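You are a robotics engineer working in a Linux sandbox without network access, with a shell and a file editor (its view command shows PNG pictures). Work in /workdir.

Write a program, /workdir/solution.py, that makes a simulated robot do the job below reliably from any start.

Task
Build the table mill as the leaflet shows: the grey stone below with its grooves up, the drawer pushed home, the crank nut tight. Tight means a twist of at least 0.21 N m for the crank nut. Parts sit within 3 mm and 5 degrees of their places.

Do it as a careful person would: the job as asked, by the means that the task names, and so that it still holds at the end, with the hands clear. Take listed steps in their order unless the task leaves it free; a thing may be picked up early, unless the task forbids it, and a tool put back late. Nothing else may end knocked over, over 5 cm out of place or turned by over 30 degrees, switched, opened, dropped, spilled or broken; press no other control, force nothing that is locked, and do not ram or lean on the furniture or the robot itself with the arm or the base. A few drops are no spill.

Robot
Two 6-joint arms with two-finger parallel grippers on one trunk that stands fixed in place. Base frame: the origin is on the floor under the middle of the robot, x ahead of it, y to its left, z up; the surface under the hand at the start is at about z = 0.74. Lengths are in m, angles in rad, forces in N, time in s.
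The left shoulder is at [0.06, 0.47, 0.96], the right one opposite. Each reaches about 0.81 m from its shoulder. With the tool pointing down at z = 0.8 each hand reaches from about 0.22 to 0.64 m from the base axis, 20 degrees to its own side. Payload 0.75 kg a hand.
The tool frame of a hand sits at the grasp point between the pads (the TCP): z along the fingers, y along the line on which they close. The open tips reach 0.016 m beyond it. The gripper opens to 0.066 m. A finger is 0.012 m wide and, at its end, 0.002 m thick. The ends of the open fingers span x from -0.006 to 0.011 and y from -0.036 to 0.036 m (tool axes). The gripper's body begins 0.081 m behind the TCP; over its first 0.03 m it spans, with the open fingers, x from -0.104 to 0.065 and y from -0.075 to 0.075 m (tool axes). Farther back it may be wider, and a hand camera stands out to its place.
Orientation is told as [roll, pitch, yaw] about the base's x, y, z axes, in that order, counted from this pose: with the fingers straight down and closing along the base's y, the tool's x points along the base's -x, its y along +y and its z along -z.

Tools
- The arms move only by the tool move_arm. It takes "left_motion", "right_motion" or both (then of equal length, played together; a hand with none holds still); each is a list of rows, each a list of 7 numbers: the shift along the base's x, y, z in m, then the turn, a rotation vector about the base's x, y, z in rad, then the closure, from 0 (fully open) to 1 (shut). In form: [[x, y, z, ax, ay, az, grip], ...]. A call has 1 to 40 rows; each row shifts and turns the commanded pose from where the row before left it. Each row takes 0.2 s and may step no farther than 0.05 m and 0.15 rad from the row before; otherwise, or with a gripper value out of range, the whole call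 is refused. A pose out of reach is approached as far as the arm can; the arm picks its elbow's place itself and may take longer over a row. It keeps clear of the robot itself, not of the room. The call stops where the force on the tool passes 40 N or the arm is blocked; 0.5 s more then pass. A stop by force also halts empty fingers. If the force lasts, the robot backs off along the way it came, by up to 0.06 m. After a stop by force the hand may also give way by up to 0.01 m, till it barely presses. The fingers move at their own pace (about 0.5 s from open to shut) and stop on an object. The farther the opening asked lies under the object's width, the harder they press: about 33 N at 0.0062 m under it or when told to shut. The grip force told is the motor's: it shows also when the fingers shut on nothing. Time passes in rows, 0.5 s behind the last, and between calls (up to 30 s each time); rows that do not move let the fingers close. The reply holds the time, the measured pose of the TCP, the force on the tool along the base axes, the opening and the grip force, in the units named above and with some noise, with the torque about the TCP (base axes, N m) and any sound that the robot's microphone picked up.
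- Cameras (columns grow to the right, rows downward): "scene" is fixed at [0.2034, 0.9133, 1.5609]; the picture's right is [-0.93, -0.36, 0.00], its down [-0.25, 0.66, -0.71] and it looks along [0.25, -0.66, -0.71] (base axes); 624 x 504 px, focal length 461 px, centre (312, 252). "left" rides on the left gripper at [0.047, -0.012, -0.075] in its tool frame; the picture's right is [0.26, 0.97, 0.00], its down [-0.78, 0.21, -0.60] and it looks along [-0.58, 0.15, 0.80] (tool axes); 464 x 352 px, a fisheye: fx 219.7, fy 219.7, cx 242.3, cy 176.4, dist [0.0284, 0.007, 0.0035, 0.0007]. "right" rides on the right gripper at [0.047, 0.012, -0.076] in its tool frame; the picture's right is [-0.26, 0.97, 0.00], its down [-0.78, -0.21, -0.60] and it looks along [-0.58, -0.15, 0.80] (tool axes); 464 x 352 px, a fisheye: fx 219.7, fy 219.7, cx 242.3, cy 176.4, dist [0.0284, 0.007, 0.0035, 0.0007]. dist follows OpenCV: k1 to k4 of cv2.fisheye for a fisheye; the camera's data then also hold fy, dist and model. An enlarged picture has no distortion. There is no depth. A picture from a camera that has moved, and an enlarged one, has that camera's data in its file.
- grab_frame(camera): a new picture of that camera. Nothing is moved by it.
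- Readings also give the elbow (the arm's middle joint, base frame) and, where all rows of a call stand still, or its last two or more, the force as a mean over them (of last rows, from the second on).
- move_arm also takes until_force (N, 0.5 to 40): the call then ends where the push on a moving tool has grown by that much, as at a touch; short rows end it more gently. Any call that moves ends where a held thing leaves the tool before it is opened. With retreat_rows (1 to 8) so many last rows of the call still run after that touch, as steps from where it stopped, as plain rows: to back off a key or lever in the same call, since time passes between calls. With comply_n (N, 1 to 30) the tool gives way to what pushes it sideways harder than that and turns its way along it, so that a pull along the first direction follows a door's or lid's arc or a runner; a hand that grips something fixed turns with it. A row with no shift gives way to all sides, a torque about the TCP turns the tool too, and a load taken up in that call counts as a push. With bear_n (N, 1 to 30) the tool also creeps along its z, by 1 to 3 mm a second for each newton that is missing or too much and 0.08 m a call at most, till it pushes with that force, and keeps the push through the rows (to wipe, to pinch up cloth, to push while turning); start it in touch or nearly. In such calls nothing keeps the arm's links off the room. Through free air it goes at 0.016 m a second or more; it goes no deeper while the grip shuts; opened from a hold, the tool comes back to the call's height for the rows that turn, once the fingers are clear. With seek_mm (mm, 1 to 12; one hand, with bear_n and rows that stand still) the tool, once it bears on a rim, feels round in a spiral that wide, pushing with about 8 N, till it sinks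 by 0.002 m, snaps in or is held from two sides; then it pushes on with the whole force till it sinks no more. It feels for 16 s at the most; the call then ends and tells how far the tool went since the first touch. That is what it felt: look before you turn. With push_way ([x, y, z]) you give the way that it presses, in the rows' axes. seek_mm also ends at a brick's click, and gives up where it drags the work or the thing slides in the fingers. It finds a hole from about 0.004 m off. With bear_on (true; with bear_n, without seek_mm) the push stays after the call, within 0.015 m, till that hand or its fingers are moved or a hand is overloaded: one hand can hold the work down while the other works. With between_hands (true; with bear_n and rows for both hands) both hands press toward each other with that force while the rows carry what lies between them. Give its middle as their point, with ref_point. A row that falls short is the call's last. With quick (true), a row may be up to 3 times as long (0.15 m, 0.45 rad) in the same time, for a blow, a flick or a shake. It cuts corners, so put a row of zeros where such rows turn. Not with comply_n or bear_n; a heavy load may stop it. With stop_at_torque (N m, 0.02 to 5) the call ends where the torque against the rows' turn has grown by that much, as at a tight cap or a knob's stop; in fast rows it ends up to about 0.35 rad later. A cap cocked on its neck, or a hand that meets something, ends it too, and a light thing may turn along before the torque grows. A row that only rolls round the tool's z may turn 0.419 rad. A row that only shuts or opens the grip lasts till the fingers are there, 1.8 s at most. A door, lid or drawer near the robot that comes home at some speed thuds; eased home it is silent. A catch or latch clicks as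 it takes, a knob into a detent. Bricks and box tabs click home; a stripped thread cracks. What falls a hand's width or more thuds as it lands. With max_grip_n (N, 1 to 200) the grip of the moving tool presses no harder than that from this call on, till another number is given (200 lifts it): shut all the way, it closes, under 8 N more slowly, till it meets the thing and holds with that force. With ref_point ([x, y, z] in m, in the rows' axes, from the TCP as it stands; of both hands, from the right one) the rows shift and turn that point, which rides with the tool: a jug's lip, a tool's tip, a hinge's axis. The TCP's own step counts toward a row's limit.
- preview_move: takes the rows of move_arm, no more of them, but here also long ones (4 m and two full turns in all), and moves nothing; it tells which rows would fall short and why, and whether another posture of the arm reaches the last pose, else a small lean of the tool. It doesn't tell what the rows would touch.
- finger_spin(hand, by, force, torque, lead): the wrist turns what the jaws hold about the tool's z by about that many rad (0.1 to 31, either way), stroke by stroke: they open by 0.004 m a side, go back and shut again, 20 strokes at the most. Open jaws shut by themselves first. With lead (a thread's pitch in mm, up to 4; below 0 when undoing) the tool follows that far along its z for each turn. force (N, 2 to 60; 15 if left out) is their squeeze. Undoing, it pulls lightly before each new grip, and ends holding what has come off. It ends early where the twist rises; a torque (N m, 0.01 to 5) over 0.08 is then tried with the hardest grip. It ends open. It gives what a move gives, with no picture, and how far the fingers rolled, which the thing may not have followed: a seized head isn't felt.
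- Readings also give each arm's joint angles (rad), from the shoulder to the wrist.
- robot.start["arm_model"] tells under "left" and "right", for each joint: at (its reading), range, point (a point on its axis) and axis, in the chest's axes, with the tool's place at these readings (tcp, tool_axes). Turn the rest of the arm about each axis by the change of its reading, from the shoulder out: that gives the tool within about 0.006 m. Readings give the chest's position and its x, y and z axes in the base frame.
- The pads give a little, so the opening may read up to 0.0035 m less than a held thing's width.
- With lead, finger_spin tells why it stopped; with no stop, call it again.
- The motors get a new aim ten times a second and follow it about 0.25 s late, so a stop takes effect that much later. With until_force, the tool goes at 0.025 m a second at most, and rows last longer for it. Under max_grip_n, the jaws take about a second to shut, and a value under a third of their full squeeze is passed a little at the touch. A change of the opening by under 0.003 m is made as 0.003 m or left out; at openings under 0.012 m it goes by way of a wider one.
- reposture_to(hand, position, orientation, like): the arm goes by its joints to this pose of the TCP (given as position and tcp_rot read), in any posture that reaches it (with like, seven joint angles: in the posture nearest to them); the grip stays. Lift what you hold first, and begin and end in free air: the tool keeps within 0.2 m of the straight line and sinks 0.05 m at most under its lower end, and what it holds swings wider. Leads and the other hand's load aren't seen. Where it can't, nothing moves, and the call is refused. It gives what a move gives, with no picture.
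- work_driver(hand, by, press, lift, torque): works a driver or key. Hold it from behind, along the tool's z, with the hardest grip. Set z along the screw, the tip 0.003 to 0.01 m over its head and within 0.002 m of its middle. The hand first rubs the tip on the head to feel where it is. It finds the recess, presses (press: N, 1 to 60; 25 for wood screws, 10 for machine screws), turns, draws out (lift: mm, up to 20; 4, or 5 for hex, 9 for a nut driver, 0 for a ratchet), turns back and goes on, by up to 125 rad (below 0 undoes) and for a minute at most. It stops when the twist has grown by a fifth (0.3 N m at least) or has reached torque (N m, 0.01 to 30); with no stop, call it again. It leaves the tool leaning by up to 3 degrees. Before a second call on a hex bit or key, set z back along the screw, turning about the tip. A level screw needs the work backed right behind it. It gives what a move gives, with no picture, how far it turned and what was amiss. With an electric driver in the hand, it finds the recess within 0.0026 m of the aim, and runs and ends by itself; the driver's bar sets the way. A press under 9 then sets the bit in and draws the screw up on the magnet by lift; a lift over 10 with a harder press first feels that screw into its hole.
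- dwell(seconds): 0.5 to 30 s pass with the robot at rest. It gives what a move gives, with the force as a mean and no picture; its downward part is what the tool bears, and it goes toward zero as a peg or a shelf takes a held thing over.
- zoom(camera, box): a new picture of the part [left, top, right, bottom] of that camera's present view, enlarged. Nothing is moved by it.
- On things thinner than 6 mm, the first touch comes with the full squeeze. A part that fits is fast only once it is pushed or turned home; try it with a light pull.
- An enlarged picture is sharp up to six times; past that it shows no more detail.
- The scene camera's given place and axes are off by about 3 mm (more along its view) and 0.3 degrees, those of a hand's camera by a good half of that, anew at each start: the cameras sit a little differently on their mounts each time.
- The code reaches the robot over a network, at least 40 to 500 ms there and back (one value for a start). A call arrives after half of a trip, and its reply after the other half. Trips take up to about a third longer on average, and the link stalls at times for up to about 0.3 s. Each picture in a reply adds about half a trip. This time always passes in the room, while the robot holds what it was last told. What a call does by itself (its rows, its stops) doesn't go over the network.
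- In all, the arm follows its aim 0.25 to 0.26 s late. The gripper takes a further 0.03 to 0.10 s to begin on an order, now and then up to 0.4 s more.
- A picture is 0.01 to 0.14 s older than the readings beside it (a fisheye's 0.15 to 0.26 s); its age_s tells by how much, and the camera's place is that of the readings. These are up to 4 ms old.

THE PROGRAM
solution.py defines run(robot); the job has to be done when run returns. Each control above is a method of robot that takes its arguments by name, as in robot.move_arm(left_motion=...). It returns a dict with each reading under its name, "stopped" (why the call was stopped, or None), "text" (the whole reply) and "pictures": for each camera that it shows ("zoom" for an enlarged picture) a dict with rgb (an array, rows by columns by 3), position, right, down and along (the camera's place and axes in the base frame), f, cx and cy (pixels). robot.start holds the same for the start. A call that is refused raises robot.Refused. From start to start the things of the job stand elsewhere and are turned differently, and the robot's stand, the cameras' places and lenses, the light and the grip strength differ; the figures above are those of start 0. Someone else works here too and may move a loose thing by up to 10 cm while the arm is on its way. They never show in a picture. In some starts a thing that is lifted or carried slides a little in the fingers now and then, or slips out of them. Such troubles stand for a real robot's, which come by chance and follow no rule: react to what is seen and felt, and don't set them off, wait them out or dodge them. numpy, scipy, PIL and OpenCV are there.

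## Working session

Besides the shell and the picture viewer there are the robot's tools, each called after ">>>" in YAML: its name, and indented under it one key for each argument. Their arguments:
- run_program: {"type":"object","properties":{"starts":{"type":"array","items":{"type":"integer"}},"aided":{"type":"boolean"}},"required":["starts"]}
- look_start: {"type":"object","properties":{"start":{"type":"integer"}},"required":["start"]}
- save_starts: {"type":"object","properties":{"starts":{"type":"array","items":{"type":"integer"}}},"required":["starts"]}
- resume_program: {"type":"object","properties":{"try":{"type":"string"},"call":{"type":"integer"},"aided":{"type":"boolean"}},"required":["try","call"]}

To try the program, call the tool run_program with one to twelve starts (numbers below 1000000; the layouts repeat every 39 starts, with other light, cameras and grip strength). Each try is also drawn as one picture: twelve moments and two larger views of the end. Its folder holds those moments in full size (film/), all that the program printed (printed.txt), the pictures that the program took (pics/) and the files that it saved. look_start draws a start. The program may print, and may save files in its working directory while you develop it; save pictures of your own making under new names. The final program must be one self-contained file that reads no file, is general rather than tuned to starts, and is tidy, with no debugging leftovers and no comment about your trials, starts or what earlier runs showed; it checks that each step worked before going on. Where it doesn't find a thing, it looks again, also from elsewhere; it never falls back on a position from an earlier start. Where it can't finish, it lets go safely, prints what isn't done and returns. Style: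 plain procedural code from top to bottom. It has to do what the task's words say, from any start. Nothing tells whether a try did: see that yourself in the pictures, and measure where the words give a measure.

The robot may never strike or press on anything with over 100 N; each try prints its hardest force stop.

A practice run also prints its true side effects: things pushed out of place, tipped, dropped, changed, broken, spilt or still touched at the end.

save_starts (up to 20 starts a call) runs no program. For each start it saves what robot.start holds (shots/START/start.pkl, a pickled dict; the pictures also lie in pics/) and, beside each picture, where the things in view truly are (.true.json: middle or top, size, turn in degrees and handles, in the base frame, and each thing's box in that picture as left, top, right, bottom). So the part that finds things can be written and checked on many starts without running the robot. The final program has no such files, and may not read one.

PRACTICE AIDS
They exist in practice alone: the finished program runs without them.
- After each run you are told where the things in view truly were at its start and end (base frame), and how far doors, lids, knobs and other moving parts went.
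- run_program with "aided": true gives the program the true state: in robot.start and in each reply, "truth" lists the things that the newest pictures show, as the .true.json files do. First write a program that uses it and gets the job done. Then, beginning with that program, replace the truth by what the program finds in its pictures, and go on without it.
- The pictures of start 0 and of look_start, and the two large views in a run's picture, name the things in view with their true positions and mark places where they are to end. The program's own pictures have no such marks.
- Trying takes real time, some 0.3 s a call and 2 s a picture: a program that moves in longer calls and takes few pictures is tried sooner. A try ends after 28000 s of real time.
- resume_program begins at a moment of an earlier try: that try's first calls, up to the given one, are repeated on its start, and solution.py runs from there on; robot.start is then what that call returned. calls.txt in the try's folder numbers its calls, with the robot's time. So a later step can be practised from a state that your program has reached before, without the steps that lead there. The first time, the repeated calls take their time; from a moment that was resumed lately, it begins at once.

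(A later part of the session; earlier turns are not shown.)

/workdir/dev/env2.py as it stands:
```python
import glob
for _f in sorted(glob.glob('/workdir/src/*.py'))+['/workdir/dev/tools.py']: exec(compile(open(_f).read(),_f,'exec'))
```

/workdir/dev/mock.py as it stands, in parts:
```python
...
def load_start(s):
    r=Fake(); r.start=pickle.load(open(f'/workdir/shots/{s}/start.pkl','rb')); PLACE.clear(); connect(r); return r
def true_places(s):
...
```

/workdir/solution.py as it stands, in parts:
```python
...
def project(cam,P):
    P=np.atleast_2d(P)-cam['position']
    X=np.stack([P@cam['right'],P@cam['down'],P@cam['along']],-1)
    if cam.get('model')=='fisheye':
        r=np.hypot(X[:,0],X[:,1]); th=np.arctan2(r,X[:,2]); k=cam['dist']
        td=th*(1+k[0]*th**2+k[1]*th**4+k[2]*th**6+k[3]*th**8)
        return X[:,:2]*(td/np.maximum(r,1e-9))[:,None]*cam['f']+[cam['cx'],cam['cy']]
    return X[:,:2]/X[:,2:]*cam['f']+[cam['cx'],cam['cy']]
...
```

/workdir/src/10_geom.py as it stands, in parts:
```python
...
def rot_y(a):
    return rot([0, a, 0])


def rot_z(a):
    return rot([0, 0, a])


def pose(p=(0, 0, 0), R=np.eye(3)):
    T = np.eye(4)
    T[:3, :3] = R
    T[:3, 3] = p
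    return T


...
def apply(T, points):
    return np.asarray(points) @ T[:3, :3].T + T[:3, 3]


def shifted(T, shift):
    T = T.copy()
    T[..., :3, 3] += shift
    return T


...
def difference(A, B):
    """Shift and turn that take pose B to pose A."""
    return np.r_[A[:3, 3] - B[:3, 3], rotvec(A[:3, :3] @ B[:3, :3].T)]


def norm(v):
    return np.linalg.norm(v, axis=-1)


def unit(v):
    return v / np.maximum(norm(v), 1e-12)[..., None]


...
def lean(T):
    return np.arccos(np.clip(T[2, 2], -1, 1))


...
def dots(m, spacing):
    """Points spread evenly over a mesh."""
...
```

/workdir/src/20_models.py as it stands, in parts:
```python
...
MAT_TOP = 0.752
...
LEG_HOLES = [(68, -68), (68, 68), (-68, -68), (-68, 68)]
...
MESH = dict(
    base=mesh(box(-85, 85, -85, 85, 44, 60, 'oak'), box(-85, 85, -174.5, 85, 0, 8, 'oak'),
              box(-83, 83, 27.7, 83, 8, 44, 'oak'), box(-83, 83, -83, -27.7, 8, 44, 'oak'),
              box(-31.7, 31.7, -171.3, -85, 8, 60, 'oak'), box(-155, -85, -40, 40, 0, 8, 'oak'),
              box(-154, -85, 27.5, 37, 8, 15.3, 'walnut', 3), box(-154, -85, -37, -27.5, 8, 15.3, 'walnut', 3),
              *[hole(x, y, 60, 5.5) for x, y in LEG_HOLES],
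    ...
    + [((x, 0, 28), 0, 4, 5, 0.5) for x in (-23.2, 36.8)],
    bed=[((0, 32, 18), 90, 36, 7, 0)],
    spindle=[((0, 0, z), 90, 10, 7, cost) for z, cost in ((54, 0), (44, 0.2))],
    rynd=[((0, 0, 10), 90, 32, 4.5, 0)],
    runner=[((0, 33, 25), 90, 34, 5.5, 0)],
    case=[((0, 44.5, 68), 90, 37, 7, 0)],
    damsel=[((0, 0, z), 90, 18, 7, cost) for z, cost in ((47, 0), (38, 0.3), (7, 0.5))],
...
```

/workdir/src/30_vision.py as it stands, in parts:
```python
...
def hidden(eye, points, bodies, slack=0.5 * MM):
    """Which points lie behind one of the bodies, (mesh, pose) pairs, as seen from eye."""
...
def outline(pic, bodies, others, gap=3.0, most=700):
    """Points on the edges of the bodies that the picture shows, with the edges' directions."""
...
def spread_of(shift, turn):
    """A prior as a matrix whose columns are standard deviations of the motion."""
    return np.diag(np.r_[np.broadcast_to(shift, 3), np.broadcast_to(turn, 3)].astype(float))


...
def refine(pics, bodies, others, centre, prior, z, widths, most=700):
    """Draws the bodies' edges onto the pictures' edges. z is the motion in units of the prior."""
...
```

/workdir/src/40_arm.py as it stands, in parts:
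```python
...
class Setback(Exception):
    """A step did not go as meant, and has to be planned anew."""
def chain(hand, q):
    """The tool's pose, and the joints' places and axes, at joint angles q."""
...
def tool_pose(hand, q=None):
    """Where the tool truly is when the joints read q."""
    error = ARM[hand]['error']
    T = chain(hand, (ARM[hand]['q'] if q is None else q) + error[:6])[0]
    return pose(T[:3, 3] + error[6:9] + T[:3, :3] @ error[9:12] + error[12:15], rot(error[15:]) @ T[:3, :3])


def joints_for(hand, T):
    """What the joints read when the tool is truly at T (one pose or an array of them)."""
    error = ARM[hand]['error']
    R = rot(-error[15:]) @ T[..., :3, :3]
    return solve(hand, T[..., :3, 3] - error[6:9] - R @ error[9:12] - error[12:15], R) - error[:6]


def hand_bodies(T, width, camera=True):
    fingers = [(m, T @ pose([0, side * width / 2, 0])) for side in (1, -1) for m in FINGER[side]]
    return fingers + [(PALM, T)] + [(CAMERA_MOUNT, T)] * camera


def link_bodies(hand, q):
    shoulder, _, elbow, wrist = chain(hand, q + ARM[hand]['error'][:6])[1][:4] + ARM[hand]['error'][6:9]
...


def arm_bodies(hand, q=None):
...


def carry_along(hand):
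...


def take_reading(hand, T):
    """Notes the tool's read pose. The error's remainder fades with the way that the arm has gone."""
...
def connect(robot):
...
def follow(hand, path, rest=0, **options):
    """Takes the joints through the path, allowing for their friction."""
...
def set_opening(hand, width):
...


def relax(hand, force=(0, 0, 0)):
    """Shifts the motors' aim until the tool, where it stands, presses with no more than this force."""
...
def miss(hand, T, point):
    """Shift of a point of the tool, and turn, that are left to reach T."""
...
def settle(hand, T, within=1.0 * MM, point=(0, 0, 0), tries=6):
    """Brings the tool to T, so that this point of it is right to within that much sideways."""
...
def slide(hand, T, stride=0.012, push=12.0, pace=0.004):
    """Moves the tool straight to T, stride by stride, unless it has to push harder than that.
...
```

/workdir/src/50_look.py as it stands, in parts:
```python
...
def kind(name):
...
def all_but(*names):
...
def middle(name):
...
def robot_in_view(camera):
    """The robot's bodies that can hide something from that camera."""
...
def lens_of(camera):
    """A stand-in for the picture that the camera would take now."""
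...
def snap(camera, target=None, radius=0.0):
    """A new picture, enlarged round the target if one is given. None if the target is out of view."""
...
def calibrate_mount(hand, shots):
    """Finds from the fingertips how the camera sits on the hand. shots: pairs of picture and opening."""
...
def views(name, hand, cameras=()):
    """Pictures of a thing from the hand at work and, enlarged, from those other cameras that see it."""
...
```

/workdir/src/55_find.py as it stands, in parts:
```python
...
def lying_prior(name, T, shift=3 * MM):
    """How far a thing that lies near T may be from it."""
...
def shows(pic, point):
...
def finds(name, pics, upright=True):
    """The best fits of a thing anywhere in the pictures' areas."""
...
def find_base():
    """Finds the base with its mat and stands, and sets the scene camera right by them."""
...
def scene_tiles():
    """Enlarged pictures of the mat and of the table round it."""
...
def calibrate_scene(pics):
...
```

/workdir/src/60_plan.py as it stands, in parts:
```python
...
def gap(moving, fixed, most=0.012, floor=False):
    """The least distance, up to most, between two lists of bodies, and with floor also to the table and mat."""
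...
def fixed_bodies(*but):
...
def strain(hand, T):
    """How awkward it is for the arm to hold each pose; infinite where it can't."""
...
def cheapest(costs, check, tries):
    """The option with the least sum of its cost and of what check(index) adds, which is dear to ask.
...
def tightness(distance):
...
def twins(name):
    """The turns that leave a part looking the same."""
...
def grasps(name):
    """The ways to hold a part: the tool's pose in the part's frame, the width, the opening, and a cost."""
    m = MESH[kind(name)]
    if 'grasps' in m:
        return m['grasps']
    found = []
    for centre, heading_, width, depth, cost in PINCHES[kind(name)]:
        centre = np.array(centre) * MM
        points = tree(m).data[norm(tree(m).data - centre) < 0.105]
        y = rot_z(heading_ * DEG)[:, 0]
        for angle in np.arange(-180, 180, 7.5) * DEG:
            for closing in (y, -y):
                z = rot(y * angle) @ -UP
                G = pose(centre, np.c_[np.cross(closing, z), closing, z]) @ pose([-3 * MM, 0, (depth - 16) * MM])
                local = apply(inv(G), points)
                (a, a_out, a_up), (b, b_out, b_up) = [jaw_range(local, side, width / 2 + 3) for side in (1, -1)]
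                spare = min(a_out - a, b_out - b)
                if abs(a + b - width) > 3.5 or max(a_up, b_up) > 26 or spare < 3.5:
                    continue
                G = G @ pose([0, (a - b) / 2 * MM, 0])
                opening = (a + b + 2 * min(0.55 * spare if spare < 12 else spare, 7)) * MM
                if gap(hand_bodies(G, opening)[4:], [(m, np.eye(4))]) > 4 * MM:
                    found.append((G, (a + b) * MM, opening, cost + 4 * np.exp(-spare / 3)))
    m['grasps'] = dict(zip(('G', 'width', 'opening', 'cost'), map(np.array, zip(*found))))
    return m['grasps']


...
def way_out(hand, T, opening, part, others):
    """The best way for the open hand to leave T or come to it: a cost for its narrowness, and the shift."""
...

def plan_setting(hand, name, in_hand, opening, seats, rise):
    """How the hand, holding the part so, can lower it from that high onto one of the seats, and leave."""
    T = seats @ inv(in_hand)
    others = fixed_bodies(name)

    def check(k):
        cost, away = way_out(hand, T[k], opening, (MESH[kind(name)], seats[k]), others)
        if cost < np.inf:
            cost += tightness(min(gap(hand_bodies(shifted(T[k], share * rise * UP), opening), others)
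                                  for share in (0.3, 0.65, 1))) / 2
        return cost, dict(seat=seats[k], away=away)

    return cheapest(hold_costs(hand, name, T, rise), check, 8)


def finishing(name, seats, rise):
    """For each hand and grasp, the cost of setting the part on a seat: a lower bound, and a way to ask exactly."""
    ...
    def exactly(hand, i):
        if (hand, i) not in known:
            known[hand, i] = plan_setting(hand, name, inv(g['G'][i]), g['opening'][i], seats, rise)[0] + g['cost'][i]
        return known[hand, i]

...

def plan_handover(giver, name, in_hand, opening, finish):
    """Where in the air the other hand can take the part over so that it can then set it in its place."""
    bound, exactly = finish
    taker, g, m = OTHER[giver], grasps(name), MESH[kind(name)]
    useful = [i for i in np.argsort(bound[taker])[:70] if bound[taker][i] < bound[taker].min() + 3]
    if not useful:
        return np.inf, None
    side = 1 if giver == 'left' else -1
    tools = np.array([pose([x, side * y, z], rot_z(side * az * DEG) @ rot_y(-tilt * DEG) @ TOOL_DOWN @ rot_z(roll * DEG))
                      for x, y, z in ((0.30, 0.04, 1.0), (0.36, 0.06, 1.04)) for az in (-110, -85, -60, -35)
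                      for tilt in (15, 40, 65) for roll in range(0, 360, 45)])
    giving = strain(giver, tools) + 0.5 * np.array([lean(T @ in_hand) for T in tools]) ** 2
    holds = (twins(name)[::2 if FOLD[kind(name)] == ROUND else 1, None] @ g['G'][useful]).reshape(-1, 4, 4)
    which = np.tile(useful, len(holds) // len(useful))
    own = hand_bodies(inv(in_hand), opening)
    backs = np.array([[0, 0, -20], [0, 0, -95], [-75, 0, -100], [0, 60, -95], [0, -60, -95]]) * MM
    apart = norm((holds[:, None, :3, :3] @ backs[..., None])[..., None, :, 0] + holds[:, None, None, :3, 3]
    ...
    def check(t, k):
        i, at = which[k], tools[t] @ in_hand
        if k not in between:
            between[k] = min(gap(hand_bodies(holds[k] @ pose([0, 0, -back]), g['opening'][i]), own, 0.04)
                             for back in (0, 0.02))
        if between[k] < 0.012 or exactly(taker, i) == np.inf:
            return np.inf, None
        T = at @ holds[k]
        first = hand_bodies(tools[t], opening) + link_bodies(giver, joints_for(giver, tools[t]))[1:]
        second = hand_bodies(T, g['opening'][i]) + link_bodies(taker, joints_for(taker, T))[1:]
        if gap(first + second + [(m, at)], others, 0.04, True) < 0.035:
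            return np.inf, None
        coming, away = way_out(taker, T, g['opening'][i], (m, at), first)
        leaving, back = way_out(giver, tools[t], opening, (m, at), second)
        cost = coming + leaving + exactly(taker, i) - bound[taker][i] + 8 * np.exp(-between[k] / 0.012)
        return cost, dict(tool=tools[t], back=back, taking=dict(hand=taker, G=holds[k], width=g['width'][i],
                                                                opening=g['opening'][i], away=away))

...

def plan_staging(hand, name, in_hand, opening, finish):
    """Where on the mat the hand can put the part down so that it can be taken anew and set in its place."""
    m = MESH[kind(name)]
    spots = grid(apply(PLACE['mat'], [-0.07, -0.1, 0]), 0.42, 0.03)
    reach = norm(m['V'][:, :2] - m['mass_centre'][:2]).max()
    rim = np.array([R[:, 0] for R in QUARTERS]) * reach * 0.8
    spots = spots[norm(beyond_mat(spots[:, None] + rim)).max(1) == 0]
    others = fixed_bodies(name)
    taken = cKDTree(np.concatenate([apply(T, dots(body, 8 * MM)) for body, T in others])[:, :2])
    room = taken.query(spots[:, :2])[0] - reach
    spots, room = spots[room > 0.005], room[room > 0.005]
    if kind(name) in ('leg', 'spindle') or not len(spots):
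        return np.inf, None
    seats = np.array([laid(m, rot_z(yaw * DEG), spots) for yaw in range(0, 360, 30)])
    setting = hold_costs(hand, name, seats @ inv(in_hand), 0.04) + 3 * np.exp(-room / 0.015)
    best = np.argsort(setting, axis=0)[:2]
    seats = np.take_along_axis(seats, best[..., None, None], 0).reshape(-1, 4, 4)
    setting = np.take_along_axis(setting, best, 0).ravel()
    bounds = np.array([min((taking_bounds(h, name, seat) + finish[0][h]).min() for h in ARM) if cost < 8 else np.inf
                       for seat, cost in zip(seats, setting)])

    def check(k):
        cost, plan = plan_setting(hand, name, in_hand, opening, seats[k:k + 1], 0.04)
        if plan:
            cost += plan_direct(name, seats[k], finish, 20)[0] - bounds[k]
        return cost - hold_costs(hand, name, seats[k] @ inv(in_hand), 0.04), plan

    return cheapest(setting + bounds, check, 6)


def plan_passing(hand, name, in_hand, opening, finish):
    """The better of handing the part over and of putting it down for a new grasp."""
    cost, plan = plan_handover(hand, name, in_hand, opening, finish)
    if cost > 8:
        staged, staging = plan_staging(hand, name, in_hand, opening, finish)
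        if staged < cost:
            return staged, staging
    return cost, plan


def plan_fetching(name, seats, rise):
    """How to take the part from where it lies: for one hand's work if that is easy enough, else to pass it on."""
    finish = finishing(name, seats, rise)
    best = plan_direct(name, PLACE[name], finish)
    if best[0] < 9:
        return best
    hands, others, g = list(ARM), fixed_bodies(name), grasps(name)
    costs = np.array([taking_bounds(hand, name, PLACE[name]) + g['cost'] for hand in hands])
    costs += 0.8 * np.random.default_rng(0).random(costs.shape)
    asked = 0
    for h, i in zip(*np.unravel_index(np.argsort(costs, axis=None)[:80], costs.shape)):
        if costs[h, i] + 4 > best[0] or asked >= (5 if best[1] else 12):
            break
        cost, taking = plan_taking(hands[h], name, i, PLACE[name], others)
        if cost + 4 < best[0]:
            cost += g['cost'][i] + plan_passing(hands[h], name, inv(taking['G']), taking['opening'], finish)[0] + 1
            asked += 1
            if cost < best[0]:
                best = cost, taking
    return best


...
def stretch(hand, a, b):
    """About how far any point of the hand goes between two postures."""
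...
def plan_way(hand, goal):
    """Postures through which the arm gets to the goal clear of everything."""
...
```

```bash
cd /workdir && python3 - <<'EOF'
s=open('src/20_models.py').read()
s=s.replace("bed=[((0, 32, 18), 90, 36, 7, 0)]","bed=[((0, 32, 22), 90, 39, 11, 0)]").replace("runner=[((0, 33, 25), 90, 34, 5.5, 0)]","runner=[((0, 33, 28), 90, 36, 9, 0)]").replace("case=[((0, 44.5, 68), 90, 37, 7, 0)]","case=[((0, 44.5, 71), 90, 38, 10, 0)]")
open('src/20_models.py','w').write(s)
s=open('src/60_plan.py').read()
s=s.replace("pose([-3 * MM, 0, (depth - 16) * MM])","pose([-2.5 * MM, 0, (depth - 16) * MM])")
s=s.replace('''def plan_setting(hand, name, in_hand, opening, seats, rise):''','''def plan_setting(hand, name, in_hand, width, seats, rise):''')
s=s.replace('''        cost, away = way_out(hand, T[k], opening, (MESH[kind(name)], seats[k]), others)
        if cost < np.inf:
            cost += tightness(min(gap(hand_bodies(shifted(T[k], share * rise * UP), opening), others)
                                  for share in (0.3, 0.65, 1))) / 2
        return cost, dict(seat=seats[k], away=away)
''','''        part = MESH[kind(name)], seats[k]
        for spare in (0.011, 0.007, 0.004):
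            opening = np.clip(width + spare, 0.0125, FULL_OPENING)
            if gap(hand_bodies(T[k], opening)[:4], others, 3 * MM) == 3 * MM:
                break
        cost, away = way_out(hand, T[k], opening, part, others)
        if cost < np.inf:
            cost += tightness(min(gap(hand_bodies(shifted(T[k], share * rise * UP), width), others)
                                  for share in (0.3, 0.65, 1))) / 2
        return cost, dict(seat=seats[k], opening=opening, away=away)
''')
s=s.replace("plan_setting(hand, name, inv(g['G'][i]), g['opening'][i], seats, rise)","plan_setting(hand, name, inv(g['G'][i]), g['width'][i], seats, rise)")
s=s.replace("def plan_handover(giver, name, in_hand, opening, finish):","def plan_handover(giver, name, in_hand, width, finish):").replace("    side = 1 if giver == 'left' else -1\n","    side, opening = 1 if giver == 'left' else -1, min(width + 0.012, FULL_OPENING)\n")
s=s.replace("dict(tool=tools[t], back=back, taking=dict(hand=taker, G=holds[k], width=g['width'][i],\n                                                                opening=g['opening'][i], away=away))","dict(tool=tools[t], opening=opening, away=back,\n                          taking=dict(hand=taker, G=holds[k], width=g['width'][i], opening=g['opening'][i], away=away))")
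s=s.replace("def plan_staging(hand, name, in_hand, opening, finish)","def plan_staging(hand, name, in_hand, width, finish)").replace("in_hand, opening, seats[k:k + 1]","in_hand, width, seats[k:k + 1]")
s=s.replace("def plan_passing(hand, name, in_hand, opening, finish)","def plan_passing(hand, name, in_hand, width, finish)").replace("(hand, name, in_hand, opening, finish)","(hand, name, in_hand, width, finish)").replace("taking['opening'], finish)","taking['width'], finish)")
s+='''

def posed_bodies(hand, poses, width):
    """The bodies of the hand and forearm at each of the poses."""
    return [body for T in poses for body in hand_bodies(T, width) + link_bodies(hand, joints_for(hand, T))]


def plan_lookout(hand, points, busy, sight):
    """A pose, well clear of the busy bodies, from which the hand's camera sees the points from across that sight."""
    target, arm = points.mean(0), ARM[hand]
    turns = np.array([rot_z(az * DEG) @ rot_y(-tilt * DEG) @ TOOL_DOWN @ rot_z(roll * DEG) for az in range(-150, 151, 15)
                      for tilt in (0, 15, 30, 50) for roll in (0, 90, 180, 270)])
    looks = turns @ [-0.68, 0, 0.73]
    distances = np.array([0.22, 0.28, 0.35, 0.45])[:, None]
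    T = np.tile(np.eye(4), (len(distances), len(turns), 1, 1))
    T[..., :3, :3] = turns
    T[..., :3, 3] = target - distances[..., None] * looks - turns @ arm['mount'][:3, 3]
    costs = (strain(hand, T) + 5 * distances + 2 * (looks @ sight) ** 2 + 4 * (looks[:, 2] + 0.45) ** 2
             + 0.3 * norm(joints_for(hand, T) - arm['q']))
    costs[T[..., 2, 3] < MAT_TOP + 0.09] = np.inf
    others = fixed_bodies() + busy

    def check(d, k):
        bodies = posed_bodies(hand, [T[d, k]], FULL_OPENING)
        if gap(bodies[:6] + bodies[7:], others, 0.05, True) < 0.05:
            return np.inf, None
        unseen = hidden(apply(T[d, k], arm['mount'][:3, 3]), points, others).mean()
        return 4 * unseen + hidden(RIG['scene']['T'][:3, 3], points, bodies).mean(), T[d, k]

    return cheapest(costs, check, 150)[1]
'''
open('src/60_plan.py','w').write(s)
EOF
cat > tmp/t2.py <<'EOF'
exec(open('dev/mock.py').read())
STEPS=[('drawer',(-128,0,8,0),.008),('bed',(0,0,60,0),.008),('spindle',(0,0,60,0),.024),('rynd',(0,0,84,0),.04),('runner',(0,0,86,0),.038),('case',(0,0,60,0),.064),('damsel',(0,0,98,0),.036)]+[(f'leg{k+1}',(x,y,45.5,0),.015) for k,(x,y) in enumerate(LEG_HOLES)]+[('frame',(0,0,161,0),.015),('hopper',(0,0,159,0),.014),('crank',(0,-140,66,-90),.032),('lid',(0,0,223.5,0),.008),('nut',(0,-140,80,0),.018)]
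def tl(T): return round(np.degrees(np.arccos(-T[2,2])))
for s in map(int,sys.argv[1:]):
    load_start(s); PLACE.update(true_places(s)); out=[]
    for name,(x,y,z,yaw),rise in STEPS:
        if name not in PLACE: continue
        seat=PLACE['base']@pose(np.array([x,y,z])*MM,rot_z(yaw*DEG)); seats=seat@twins(name); t=time.time(); rise+=.015
        cost,tk=plan_fetching(name,seats,rise); txt=f'{name}:{cost:.1f}'
        if tk:
            h=tk['hand']; txt+=f" {h[0]}{tl(PLACE[name]@tk['G'])}"
            c,p=plan_setting(h,name,inv(tk['G']),tk['width'],seats,rise)
            if c>12:
                c,p=plan_passing(h,name,inv(tk['G']),tk['width'],finishing(name,seats,rise))
                if p and 'taking' in p: txt+=f" >H{tl(seat@p['taking']['G'])}"
                elif p: txt+=f" >S{(p['seat'][:2,3]*1e3).round()}"
        out.append(txt+(f' ({time.time()-t:.0f}s)' if time.time()-t>2 else '')); PLACE[name]=seat if name!='drawer' else seat@pose([.07,0,0])
    print(s,' | '.join(out),flush=True)
EOF
export OMP_NUM_THREADS=1 OPENBLAS_NUM_THREADS=1; (python3 tmp/t2.py 0 11 > tmp/o1 2>&1 &  python3 tmp/t2.py 26 23 14 > tmp/o2 2>&1; wait); cat tmp/o1 tmp/o2
```

```text
0 drawer:1.0 l0 | bed:3.2 l23 (3s) | spindle:0.6 l15 | rynd:2.8 l15 (3s) | runner:inf (13s) | case:1.4 l0 | damsel:0.7 l15 | leg1:2.8 l45 | leg2:5.7 l52 | leg3:2.0 r38 | leg4:inf (6s) | frame:3.5 r15 >H30 (3s) | hopper:5.0 r30 >H38 | crank:4.4 l45 | lid:2.3 l38 | nut:3.3 r30
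11 drawer:5.3 r8 >S[ 390. -218.] (3s) | bed:9.3 l30 (2s) | spindle:2.5 l45 | rynd:5.3 l45 | runner:inf (4s) | case:7.7 l38 | damsel:2.7 l45 | leg1:2.9 r45 | leg2:7.4 r15 >H60 (9s) | leg3:0.8 r23 | leg4:2.6 r45 | frame:5.0 r8 >H38 | hopper:4.1 r52 | crank:6.3 r38 | lid:3.0 r52 | nut:1.7 r23
26 drawer:2.7 l30 | bed:4.1 l23 | spindle:1.2 l30 | rynd:3.9 l30 | runner:inf (7s) | case:3.5 l23 | damsel:1.5 l38 | leg1:11.4 r68 (8s) | leg2:inf (13s) | leg3:1.8 r38 | leg4:14.4 r68 (3s) | frame:3.5 r8 >H30 | hopper:4.4 r30 >H52 | crank:10.6 l8 >H52 (5s) | lid:6.2 r8 >S[ 415. -115.] | nut:4.0 r30
23 drawer:0.7 l8 | bed:3.2 l23 (3s) | spindle:0.6 l15 | rynd:2.8 l15 (3s) | runner:inf (11s) | case:1.4 l0 | damsel:0.7 l15 | leg1:2.8 l45 | leg2:5.7 l52 | leg3:2.0 r38 | leg4:inf (5s) | frame:6.8 r0 >H30 | hopper:8.9 r51 >H23 (3s) | crank:6.7 l45 | lid:2.3 l38 | nut:3.3 r30
14 drawer:4.0 r15 >S[330. -68.] | bed:3.2 l0 (3s) | spindle:0.6 l15 | rynd:2.5 l8 (3s) | runner:inf (11s) | case:1.4 l0 | damsel:inf | leg1:2.8 l45 | leg2:5.7 l52 | leg3:2.0 r38 | leg4:inf (6s) | frame:3.7 r8 >H30 | hopper:4.4 r23 >H38 | crank:7.5 l45 | lid:2.3 l38 | nut:3.3 r30
```

```bash
cd /workdir && cat > src/70_act.py <<'EOF'


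# ---------------------------------------------------------------- taking and setting down

def travel(hand, T):
    """Takes the tool to T through free air."""
    at, path = ARM[hand]['q'], []
    for q in plan_way(hand, joints_for(hand, T)):
        shares = np.linspace(0, 1, int(stretch(hand, at, q) / (0.022 if ARM[hand]['held'] else 0.03)) + 3)[1:]
        path += [at + (q - at) * s * s * (3 - 2 * s) for s in shares]
        at = q
    follow(hand, path, 1)


def stand_by(hand, busy, points=None, sight=UP):
    """Gets the idle hand out of the way of the busy bodies, to where it sees the points if there are any."""
    lens = lens_of(hand)
    if gap(arm_bodies(hand), busy, 0.045) == 0.045:
        if points is None:
            return
        eye, look = lens['T'][:3, 3], unit(points.mean(0) - lens['T'][:3, 3])
        if (look @ lens['T'][:3, 2] > 0.85 and norm(points.mean(0) - eye) < 0.42 and abs(look @ sight) < 0.75
                and hidden(eye, points, fixed_bodies() + busy + hand_bodies(tool_pose(hand), FULL_OPENING, False)).mean() < 0.3):
            return
    if points is None:
        points = apply(PLACE['base'], [[0, 0, 0.25]])
    T = plan_lookout(hand, points, busy, sight)
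    ARM[hand]['grip'] = 0.0
    travel(hand, home(hand) if T is None else T)


def home(hand):
    side = 1 if hand == 'left' else -1
    return pose([0.1, 0.17 * side, 1.13], rot_z(-1.4 * side) @ TOOL_DOWN)


def grip_prior(hand, scale=1.0):
    """How far a held part may have shifted between the fingers."""
    R = tool_pose(hand)[:3, :3]
    return np.kron(np.eye(2), R) @ spread_of([2 * MM, 1 * MM, 2 * MM], [0.025, 0.05, 0.03]) * scale


def check_hold(hand, cameras=(), scale=1.0):
    """Sees how the part sits in the hand."""
    name = ARM[hand]['held']
    if ARM[hand]['width'] > ARM[hand]['held_width'] - 4.5 * MM:
        pics = views(name, hand, cameras)
        for widen in (1, 4):
            if measure(name, pics, grip_prior(hand, scale * widen), apply(tool_pose(hand), [2.5 * MM, 0, 0.008])):
                return
    raise Setback(f'the {kind(name)} is not in the hand as it should be')


def close_on(name, taking, prior):
    """Brings the open hand from nearby round the part, guided by its camera, and shuts it."""
    hand, arm = taking['hand'], ARM[taking['hand']]
    arm['grip'] = float(max(0, 1 - taking['opening'] / FULL_OPENING))
    planned = PLACE[name]
    travel(hand, shifted(planned @ taking['G'], taking['away']))
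    if not measure(name, views(name, hand, ['scene']), prior):
        if not any(a['held'] == name for a in ARM.values()):
            RIG['last seen'][name] = PLACE.pop(name)
        raise Setback(f'the {kind(name)} is not where it was')
    moved = difference(PLACE[name], planned)
    if norm(moved[:3]) > 0.012 or norm(moved[3:]) > 0.2:
        raise Setback(f'the {kind(name)} has moved')
    settle(hand, shifted(PLACE[name] @ taking['G'], taking['away']), 2 * MM, tries=3)
    left = slide(hand, shifted(PLACE[name] @ taking['G'], 0.3 * taking['away']), 0.018)
    measure(name, views(name, hand), prior / 2)
    T = PLACE[name] @ taking['G']
    settle(hand, shifted(T, 0.3 * taking['away']), 1.2 * MM, tries=3)
    if left > 4 * MM or slide(hand, T, 0.008, 8) > 3 * MM:
        slide(hand, shifted(T, taking['away']), 0.02)
        raise Setback(f'the {hand} hand met something on its way to the {kind(name)}')
    settle(hand, T, 1.0 * MM, tries=3)
    in_hand = inv(tool_pose(hand)) @ PLACE[name]
    set_opening(hand, 0)
    if abs(arm['width'] - taking['width']) > 5 * MM:
        let_go(hand, taking['opening'], taking['away'])
        raise Setback(f'the {hand} hand missed the {kind(name)}')
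    in_hand[1, 3] = inv(taking['G'])[1, 3]
    return in_hand


def hold(hand, name, in_hand):
    ARM[hand].update(held=name, in_hand=in_hand, held_width=ARM[hand]['width'])
    carry_along(hand)


def let_go(hand, opening, away):
    relax(hand)
    ARM[hand]['held'] = None
    set_opening(hand, opening)
    slide(hand, shifted(tool_pose(hand), 0.25 * away), 0.012)
    slide(hand, shifted(tool_pose(hand), 0.75 * away), 0.035)


def take(name, taking):
    hand = taking['hand']
    T = PLACE[name] @ taking['G']
    stand_by(OTHER[hand], posed_bodies(hand, [T, shifted(T, taking['away'])], taking['opening']))
    hold(hand, name, close_on(name, taking, lying_prior(name, PLACE[name])))
    slide(hand, shifted(tool_pose(hand), 0.045 * UP), 0.012, 25)
    check_hold(hand, ['scene'])


def hand_over(giver, plan):
    name, taker = ARM[giver]['held'], OTHER[giver]
    part = MESH[kind(name)], plan['tool'] @ ARM[giver]['in_hand']
    stand_by(taker, posed_bodies(giver, [plan['tool']], FULL_OPENING) + [part])
    travel(giver, plan['tool'])
    settle(giver, plan['tool'], 3 * MM, tries=2)
    check_hold(giver, ['scene'])
    in_hand = close_on(name, plan['taking'], spread_of(2.5 * MM, 0.025))
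    ARM[giver]['held'] = None
    hold(taker, name, in_hand)
    relax(taker)
    let_go(giver, plan['opening'], plan['away'])
    check_hold(taker, [giver])


def set_down(hand, plan, clear, entry):
    """Lowers the held part onto its seat. From clear upward it is free of everything, and at entry its fit begins."""
    arm, name, seat = ARM[hand], ARM[hand]['held'], plan['seat']
    m = MESH[kind(name)]

    def tool_at(height):
        return shifted(seat, height * UP) @ inv(arm['in_hand'])

    busy = posed_bodies(hand, [tool_at(0), tool_at(clear + 0.025), shifted(tool_at(0), plan['away'])], plan['opening'])
    stand_by(OTHER[hand], busy, apply(shifted(seat, entry * UP), dots(m, 0.012)),
             unit(apply(seat, m['centre']) - apply(tool_at(0), arm['mount'][:3, 3])))
    travel(hand, tool_at(clear + 0.025))
    settle(hand, tool_at(clear + 0.02), 2.5 * MM, tries=2)
    cameras = [OTHER[hand], 'scene']
    check_hold(hand, cameras)
    settle(hand, tool_at(clear + 0.012), 1.5 * MM, arm['in_hand'][:3, 3], 3)
    slide(hand, tool_at(entry + 5 * MM), 0.012, 8)
    for _ in range(3):
        settle(hand, tool_at(entry + 4 * MM), 0.7 * MM, arm['in_hand'][:3, 3])
        check_hold(hand, cameras, 0.4)
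        off = difference(PLACE[name], seat)
        if norm(off[:2]) < 1.1 * MM and norm(off[3:5]) < 0.02:
            break
    slide(hand, tool_at(-DEEPER), 0.007, 8)
    check_hold(hand, cameras)
    print(name, 'on seat', (difference(PLACE[name], seat) * 1e3).round(1))
    let_go(hand, plan['opening'], plan['away'])
    measure(name, views(name, hand, cameras), spread_of([2 * MM, 2 * MM, 5 * MM], 0.03))
    print(name, 'let go', (difference(PLACE[name], seat) * 1e3).round(1))


DEEPER = 0.02
EOF
cat > src/80_job.py <<'EOF'


# ---------------------------------------------------------------- the job

# The leaflet's order: the part, its seat on the base (mm, degrees), and the heights over the seat (mm) at which it
# is free of everything and at which its fit begins.
STEPS = [('drawer', (-127, 0, 8, 0), 8, 8), ('bed', (0, 0, 60, 0), 8, 8), ('spindle', (0, 0, 60, 0), 24, 8),
         ('rynd', (0, 0, 84, 0), 40, 40), ('runner', (0, 0, 86, 0), 38, 12), ('case', (0, 0, 60, 0), 64, 8),
         ('damsel', (0, 0, 98, 0), 36, 26),
         *[(f'leg{k + 1}', (x, y, 45.5, 0), 15, 15) for k, (x, y) in enumerate(LEG_HOLES)],
         ('frame', (0, 0, 161, 0), 15, 15), ('hopper', (0, 0, 159, 0), 17, 14), ('crank', (*STUD, 66, -90), 32, 32),
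         ('lid', (0, 0, 223.5, 0), 8, 8), ('nut', (*STUD, 80, 0), 18, 18)]
LOOKS = [((0.34, 0.42, 0.96), 0, 0.1, 0), ((0.46, 0.44, 0.96), 0, 0.25, -1.3), ((0.50, 0.24, 0.97), -0.45, 0.45, 0),
         ((0.40, 0.12, 0.98), -1.3, 0.35, 0), ((0.33, 0.20, 0.98), -0.7, 0.0, 1.3)]


def look_round(hand):
    """Takes the hand over its half of the mat, and learns the errors of its camera and arm. Returns the pictures."""
    side, arm, pics = 1 if hand == 'left' else -1, ARM[hand], []
    for k, (p, az, tilt, roll) in enumerate(LOOKS):
        arm['grip'] = 0.0 if k % 2 == 0 else 0.5
        travel(hand, pose(np.multiply(p, [1, side, 1]), rot_z(side * az) @ rot_y(-tilt) @ TOOL_DOWN @ rot_z(side * roll)))
        pics.append((snap(hand), arm['width'], arm['q']))
    calibrate_mount(hand, [(pic, width) for pic, width, _ in pics])
    now = arm['q'], arm['width']
    for pic, width, q in pics:
        arm['width'] = width
        take_reading(hand, chain(hand, q)[0])
        pic.update(T=lens_of(hand)['T'], robot=robot_in_view(hand))
        pic['sure'] = calibrate(pic)
    arm['width'] = now[1]
    return [pic for pic, _, _ in pics if pic['sure']]


def survey():
    for hand in ARM:
        goal = joints_for(hand, home(hand))
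        follow(hand, np.linspace(ARM[hand]['q'], goal, 14)[1:])
    if not find_base():
        raise Setback('the base is not to be seen')
    tiles = scene_tiles()
    calibrate_scene(tiles)
    stands = {f'leg{k + 1}': PLACE['rack'] @ pose([0, 0.075 - 0.05 * k, 0]) for k in range(4)}
    PLACE.update(stands, spindle=PLACE['block'])
    names = [step[0] for step in STEPS]
    accept([f for name in names if name not in PLACE for f in finds(name, tiles)], 0.3)
    pics = tiles
    for hand in ARM:
        pics = pics + look_round(hand)
        travel(hand, home(hand))
    for name in names:
        if name in PLACE:
            near = [pic for pic in pics if shows(pic, middle(name))]
            ok = measure(name, near, lying_prior(name, PLACE[name]), enough=0)
            print(name, ok, middle(name).round(4), round(lean(PLACE[name]) / DEG))
        else:
            print(name, 'not found')


def mount(name, seat, clear, entry):
    seats, rise = seat @ twins(name), clear + 0.02
    for _ in range(4):
        hand = next((hand for hand in ARM if ARM[hand]['held'] == name), None)
        if hand is None:
            cost, taking = plan_fetching(name, seats, rise)
            take(name, taking)
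            continue
        in_hand, width = ARM[hand]['in_hand'], ARM[hand]['held_width']
        cost, plan = plan_setting(hand, name, in_hand, width, seats, rise)
        if cost > 12:
            other, passing = plan_passing(hand, name, in_hand, width, finishing(name, seats, rise))
            if other < cost:
                if 'taking' in passing:
                    hand_over(hand, passing)
                else:
                    set_down(hand, passing, 0.005, 0.005)
                continue
        set_down(hand, plan, clear, entry)
        return


def run(robot):
    connect(robot)
    RIG['last seen'] = {}
    survey()
    for name, (x, y, z, yaw), clear, entry in STEPS[:4]:
        mount(name, PLACE['base'] @ pose(np.array([x, y, z]) * MM, rot_z(yaw * DEG)), clear * MM, entry * MM)
EOF
cat > dev/hooks.py <<'EOF'


# ---- development hooks
import os, sys, time, pickle, copy, traceback
os.makedirs('dbg', exist_ok=True)
np.set_printoptions(precision=1, suppress=True, linewidth=200)
cv2.setNumThreads(1)
DEV = dict(n=0, t=0.0, log=open('log.txt', 'w'), depth=0, k=0, cpu=time.process_time())
def log(*a):
    print(f"[{DEV['n']:4d} {DEV['t']:6.1f} {time.process_time() - DEV['cpu']:5.0f}]" + ' ' * DEV['depth'], *a, file=DEV['log'], flush=True)
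class Proxy:
    def __init__(s, r): s.r = r; s.start = r.start; s.Refused = r.Refused
    def __getattr__(s, name):
        f = getattr(s.r, name)
        def call(**k):
            r = f(**k); DEV['n'] += 1; DEV['t'] = r.get('t', DEV['t'])
            if name not in ('grab_frame', 'zoom'):
                extra = [l for l in r['text'].split('\n') if l and not l.startswith(('t:', 'left_', 'right_', 'chest'))]
                if extra or r['stopped']: log('REPLY', r['stopped'], extra)
            return r
        return call
def traced(name, show=None, state=False):
    f = globals()[name]
    def g(*a, **k):
        if state: save_state(name)
        log('>', name, *[x for x in a if isinstance(x, (str, float, int))]); DEV['depth'] += 1
        try: r = f(*a, **k)
        except Setback as e: log('! Setback', e); raise
        finally: DEV['depth'] -= 1
        if show: log('<', name, show(r, *a, **k))
        return r
    globals()[name] = g
def quiet(name, show):
    f = globals()[name]
    def g(*a, **k):
        n = DEV['n']; r = f(*a, **k); log(name, f"({DEV['n'] - n})", show(r, *a, **k)); return r
    globals()[name] = g
def save_state(tag):
    rig = {k: v for k, v in RIG.items() if k not in ('robot', 'scene')}
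    slim = lambda p: {k: v for k, v in p.items() if k in ('T', 'f', 'dist', 'c', 'valid', 'robot') and k != 'robot'}
    pickle.dump(dict(ARM={h: dict(a, lens=slim(a['lens'])) for h, a in ARM.items()}, PLACE=PLACE, RIG=dict(rig, scene=slim(RIG['scene']))), open(f"dbg/state_{DEV['n']}.pkl", 'wb'))
def overlay(pic, bodies, others, tag, crop=None):
    im = np.clip(255 * (pic['image'] / 255) ** 0.8, 0, 255).astype(np.uint8)
    im = cv2.resize(im, None, fx=2, fy=2, interpolation=cv2.INTER_CUBIC)
    for B, O, col in ((others, bodies, (0, 200, 255)), (bodies, others, (0, 255, 0))):
        if B:
            u = ((project(pic, outline(pic, B, O, gap=2, most=1500)[0]) + .5) * 2).astype(int)
            ok = (u[:, 0] >= 0) & (u[:, 1] >= 0) & (u[:, 0] < im.shape[1]) & (u[:, 1] < im.shape[0]); im[u[ok, 1], u[ok, 0]] = col
    if pic.get('camera') != 'scene': im = im[::-1, ::-1]
    cv2.imwrite(f"dbg/{DEV['n']:04d}_{tag}_{pic.get('camera')}.jpg", im[..., ::-1], [1, 85])
_align = align
def align(*a, **k):
    DEV['fit'] = _align(*a, **k); return DEV['fit']
_measure = measure
def measure(name, pics, prior, *a, **k):
    T0 = PLACE[name]; c = MESH[kind(name)]['centre']; r = _measure(name, pics, prior, *a, **k); f = DEV['fit']
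    each = [refine([p], [(MESH[kind(name)], f['motion'] @ T0)], all_but(name), apply(T0, c), prior * 1e-3, np.zeros(prior.shape[1]), (1,), 300) for p in pics[:4]]
    log('measure', name, r, f"score {f['score']:.2f}", ' '.join(f"{p['camera'][0]}:{e['score']:.2f}/{e['count']}" for p, e in zip(pics, each)), 'moved', difference(f['motion'] @ T0 @ pose(c), T0 @ pose(c)) * 1e3)
    if DRAW or not r:
        for p in pics[:3]: overlay(p, [(MESH[kind(name)], f['motion'] @ T0)], all_but(name), name)
    return r
_calibrate = calibrate
def calibrate(pic, *a):
    h = pic['camera']; T0 = tool_pose(h); r = _calibrate(pic, *a); f = DEV['fit']
    log('calibrate', h, r, f"score {f['score']:.2f}/{f['count']}", difference(tool_pose(h), T0) * 1e3, 'r', ARM[h]['error'][12:] * 1e3)
    if not r: overlay(pic, all_but(), [], 'cal')
    return r
_send = send
def send(hand, aims, rest=0, **o):
    r = _send(hand, aims, rest, **o); a = ARM[hand]
    print(hand, a['held'], *np.r_[a['q'], a['aim'], a['slack'], a['wrench'], a['width']].round(4), file=DEV.setdefault('j', open('joints.txt', 'a')), flush=True)
    return r
def tilt_of(T): return round(np.degrees(np.arccos(-T[2, 2])))
DRAW = True
quiet('settle', lambda r, h, T, within=0, point=(0, 0, 0), *a, **k: (h, miss(h, T, point) * 1e3))
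quiet('slide', lambda r, h, T, *a, **k: (h, f'left {r * 1e3:.1f}', miss(h, T, (0, 0, 0)) * 1e3, ARM[h]['wrench'][:3]))
quiet('travel', lambda r, h, T: (h, miss(h, T, (0, 0, 0)) * 1e3))
quiet('relax', lambda r, h, *a: (h, ARM[h]['wrench'][:3]))
quiet('set_opening', lambda r, h, w: (h, f"{w * 1e3:.1f} -> {ARM[h]['width'] * 1e3:.1f}"))
quiet('calibrate_mount', lambda r, h, s: (h, difference(ARM[h]['mount'], ARM[h]['told_mount']) * 1e3, DEV['fit']['score']))
quiet('plan_fetching', lambda r, name, *a: (name, round(r[0], 1), r[1] and (r[1]['hand'], 'tilt', tilt_of(PLACE[name] @ r[1]['G']), 'camz', round((PLACE[name] @ r[1]['G'])[2, 0], 2), 'w', round(r[1]['width'] * 1e3, 1), 'at', r[1]['G'][:3, 3] * 1e3)))
_accept = accept
def accept(found, least):
    _accept(found, least)
    for name in sorted({f[2] for f in found}):
        log('finds', name, name in PLACE, *[f"{s:.2f}@{(apply(T, MESH[kind(name)]['centre'])[:2] * 1e3).round()}" for s, T, n in sorted(found, key=lambda f: -f[0]) if n == name][:5])
for _n in ('survey', 'take', 'hand_over', 'set_down'): traced(_n)
traced('mount', state=True)
_print = print
def print(*a, **k):
    if 'file' not in k: log('PRINT', *a)
    if 'file' in k or not QUIET: _print(*a, **k)
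QUIET = True
_run = run
def run(robot):
    try: (main if 'main' in globals() else _run)(Proxy(robot))
    except Exception: log(traceback.format_exc()); _print(traceback.format_exc()[-300:])
    save_state('end'); log('END')
def restore(robot, path):
    s = pickle.load(open(path, 'rb')); ARM.update(s['ARM']); PLACE.update(s['PLACE']); RIG.update(s['RIG'], robot=robot); DEV['n'] = int(path.split('_')[-1][:-4])
EOF
cat > build.sh <<'EOF'
#!/bin/bash
# ./build.sh [extra files]  -> dev build;  ./build.sh final -> final build
cd /workdir
if [ "$1" = final ]; then cat src/*.py > solution.py; else (echo "import os; os.environ['OMP_NUM_THREADS']=os.environ['OPENBLAS_NUM_THREADS']='1'"; cat src/*.py dev/hooks.py "$@") > solution.py; fi
python3 -c "import ast;ast.parse(open('/workdir/solution.py').read())"
EOF
chmod +x build.sh; ./build.sh
```

```text
(no output)
```

>>> run_program:
  starts: [0,7]

```text
start 0: the program ran to its end; ended at 403 s after 284 calls; force stops 0; side effects: none; picture: runs/012_start0/film.png
truly, at the start (base frame, m): flour drawer middle [0.305, -0.043, 0.768], turned 116.0 degrees; bed stone middle [0.597, 0.356, 0.764], turned -52.0 degrees; mill spindle middle [0.35, 0.52, 0.784], turned -90.0 degrees; iron rynd middle [0.296, 0.436, 0.759], turned 98.0 degrees; runner stone middle [0.424, 0.34, 0.767], turned 158.0 degrees; stone case middle [0.54, 0.53, 0.789], turned -103.0 degrees; brass damsel middle [0.393, 0.47, 0.779], turned 149.0 degrees; turned leg middle [0.35, -0.165, 0.817], turned -90.0 degrees; turned leg middle [0.35, -0.215, 0.817], turned -90.0 degrees; turned leg middle [0.35, -0.265, 0.817], turned -90.0 degrees; turned leg middle [0.35, -0.315, 0.817], turned -90.0 degrees; hopper frame middle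 [0.521, -0.32, 0.758], turned 8.0 degrees; mill hopper middle [0.627, -0.109, 0.788], turned -151.0 degrees; hopper lid middle [0.455, -0.075, 0.767], turned -90.0 degrees; crank handle middle [0.292, 0.558, 0.775], turned 65.0 degrees; crank nut middle [0.36, 0.025, 0.761], turned -90.0 degrees
truly, at the end (base frame, m): flour drawer middle [0.399, 0.154, 0.776], turned -90.0 degrees; bed stone middle [0.526, 0.154, 0.824], turned -63.0 degrees; mill spindle middle [0.524, 0.154, 0.828], turned 98.0 degrees; iron rynd middle [0.534, 0.158, 0.854], turned -66.0 degrees; runner stone middle [0.424, 0.34, 0.767], turned 158.0 degrees; stone case middle [0.54, 0.53, 0.789], turned -103.0 degrees; brass damsel middle [0.393, 0.47, 0.779], turned 149.0 degrees; turned leg middle [0.35, -0.165, 0.817], turned -90.0 degrees; turned leg middle [0.35, -0.315, 0.817], turned -90.0 degrees; hopper frame middle [0.521, -0.32, 0.758], turned 7.0 degrees; mill hopper middle [0.627, -0.109, 0.788], turned -151.0 degrees; hopper lid middle [0.455, -0.075, 0.767], turned -90.0 degrees; crank handle middle [0.292, 0.558, 0.775], turned 65.0 degrees; crank nut middle [0.36, 0.025, 0.761], turned -90.0 degrees; mill frame middle [0.49, 0.11, 0.801], turned -90.0 degrees; mill parts board middle [0.455, 0.11, 0.758], turned -90.0 degrees

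start 7: the program ran to its end; ended at 460 s after 361 calls; force stops 0; side effects: none; picture: runs/012_start7/film.png
truly, at the start (base frame, m): flour drawer middle [0.302, -0.045, 0.768], turned -72.0 degrees; bed stone middle [0.565, 0.398, 0.764], turned 98.0 degrees; mill spindle middle [0.35, 0.52, 0.784], turned -90.0 degrees; iron rynd middle [0.378, 0.467, 0.759], turned -178.0 degrees; runner stone middle [0.415, 0.335, 0.767], turned -90.0 degrees; stone case middle [0.545, 0.577, 0.789], turned 109.0 degrees; brass damsel middle [0.314, 0.498, 0.779], turned -80.0 degrees; turned leg middle [0.35, -0.165, 0.817], turned -90.0 degrees; turned leg middle [0.35, -0.215, 0.817], turned -90.0 degrees; turned leg middle [0.35, -0.265, 0.817], turned -90.0 degrees; turned leg middle [0.35, -0.315, 0.817], turned -90.0 degrees; hopper frame middle [0.57, -0.272, 0.758], turned -66.0 degrees; mill hopper middle [0.565, -0.105, 0.788], turned -90.0 degrees; hopper lid middle [0.455, -0.075, 0.767], turned -90.0 degrees; crank handle middle [0.316, 0.337, 0.775], turned -90.0 degrees; crank nut middle [0.36, 0.025, 0.761], turned -90.0 degrees
truly, at the end (base frame, m): flour drawer middle [0.398, 0.154, 0.776], turned -90.0 degrees; bed stone middle [0.524, 0.156, 0.824], turned 77.0 degrees; mill spindle middle [0.525, 0.155, 0.828], turned 131.0 degrees; iron rynd middle [0.505, 0.123, 0.843], turned 12.0 degrees; runner stone middle [0.415, 0.335, 0.767], turned -90.0 degrees; stone case middle [0.545, 0.577, 0.789], turned 109.0 degrees; brass damsel middle [0.314, 0.498, 0.779], turned -80.0 degrees; turned leg middle [0.35, -0.165, 0.817], turned -90.0 degrees; turned leg middle [0.35, -0.215, 0.817], turned -90.0 degrees; turned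 leg middle [0.35, -0.265, 0.817], turned -90.0 degrees; turned leg middle [0.35, -0.315, 0.817], turned -90.0 degrees; hopper frame middle [0.57, -0.272, 0.758], turned -66.0 degrees; mill hopper middle [0.565, -0.105, 0.788], turned -90.0 degrees; hopper lid middle [0.455, -0.075, 0.767], turned -90.0 degrees; crank handle middle [0.316, 0.337, 0.775], turned -90.0 degrees; crank nut middle [0.36, 0.025, 0.761], turned -90.0 degrees
```

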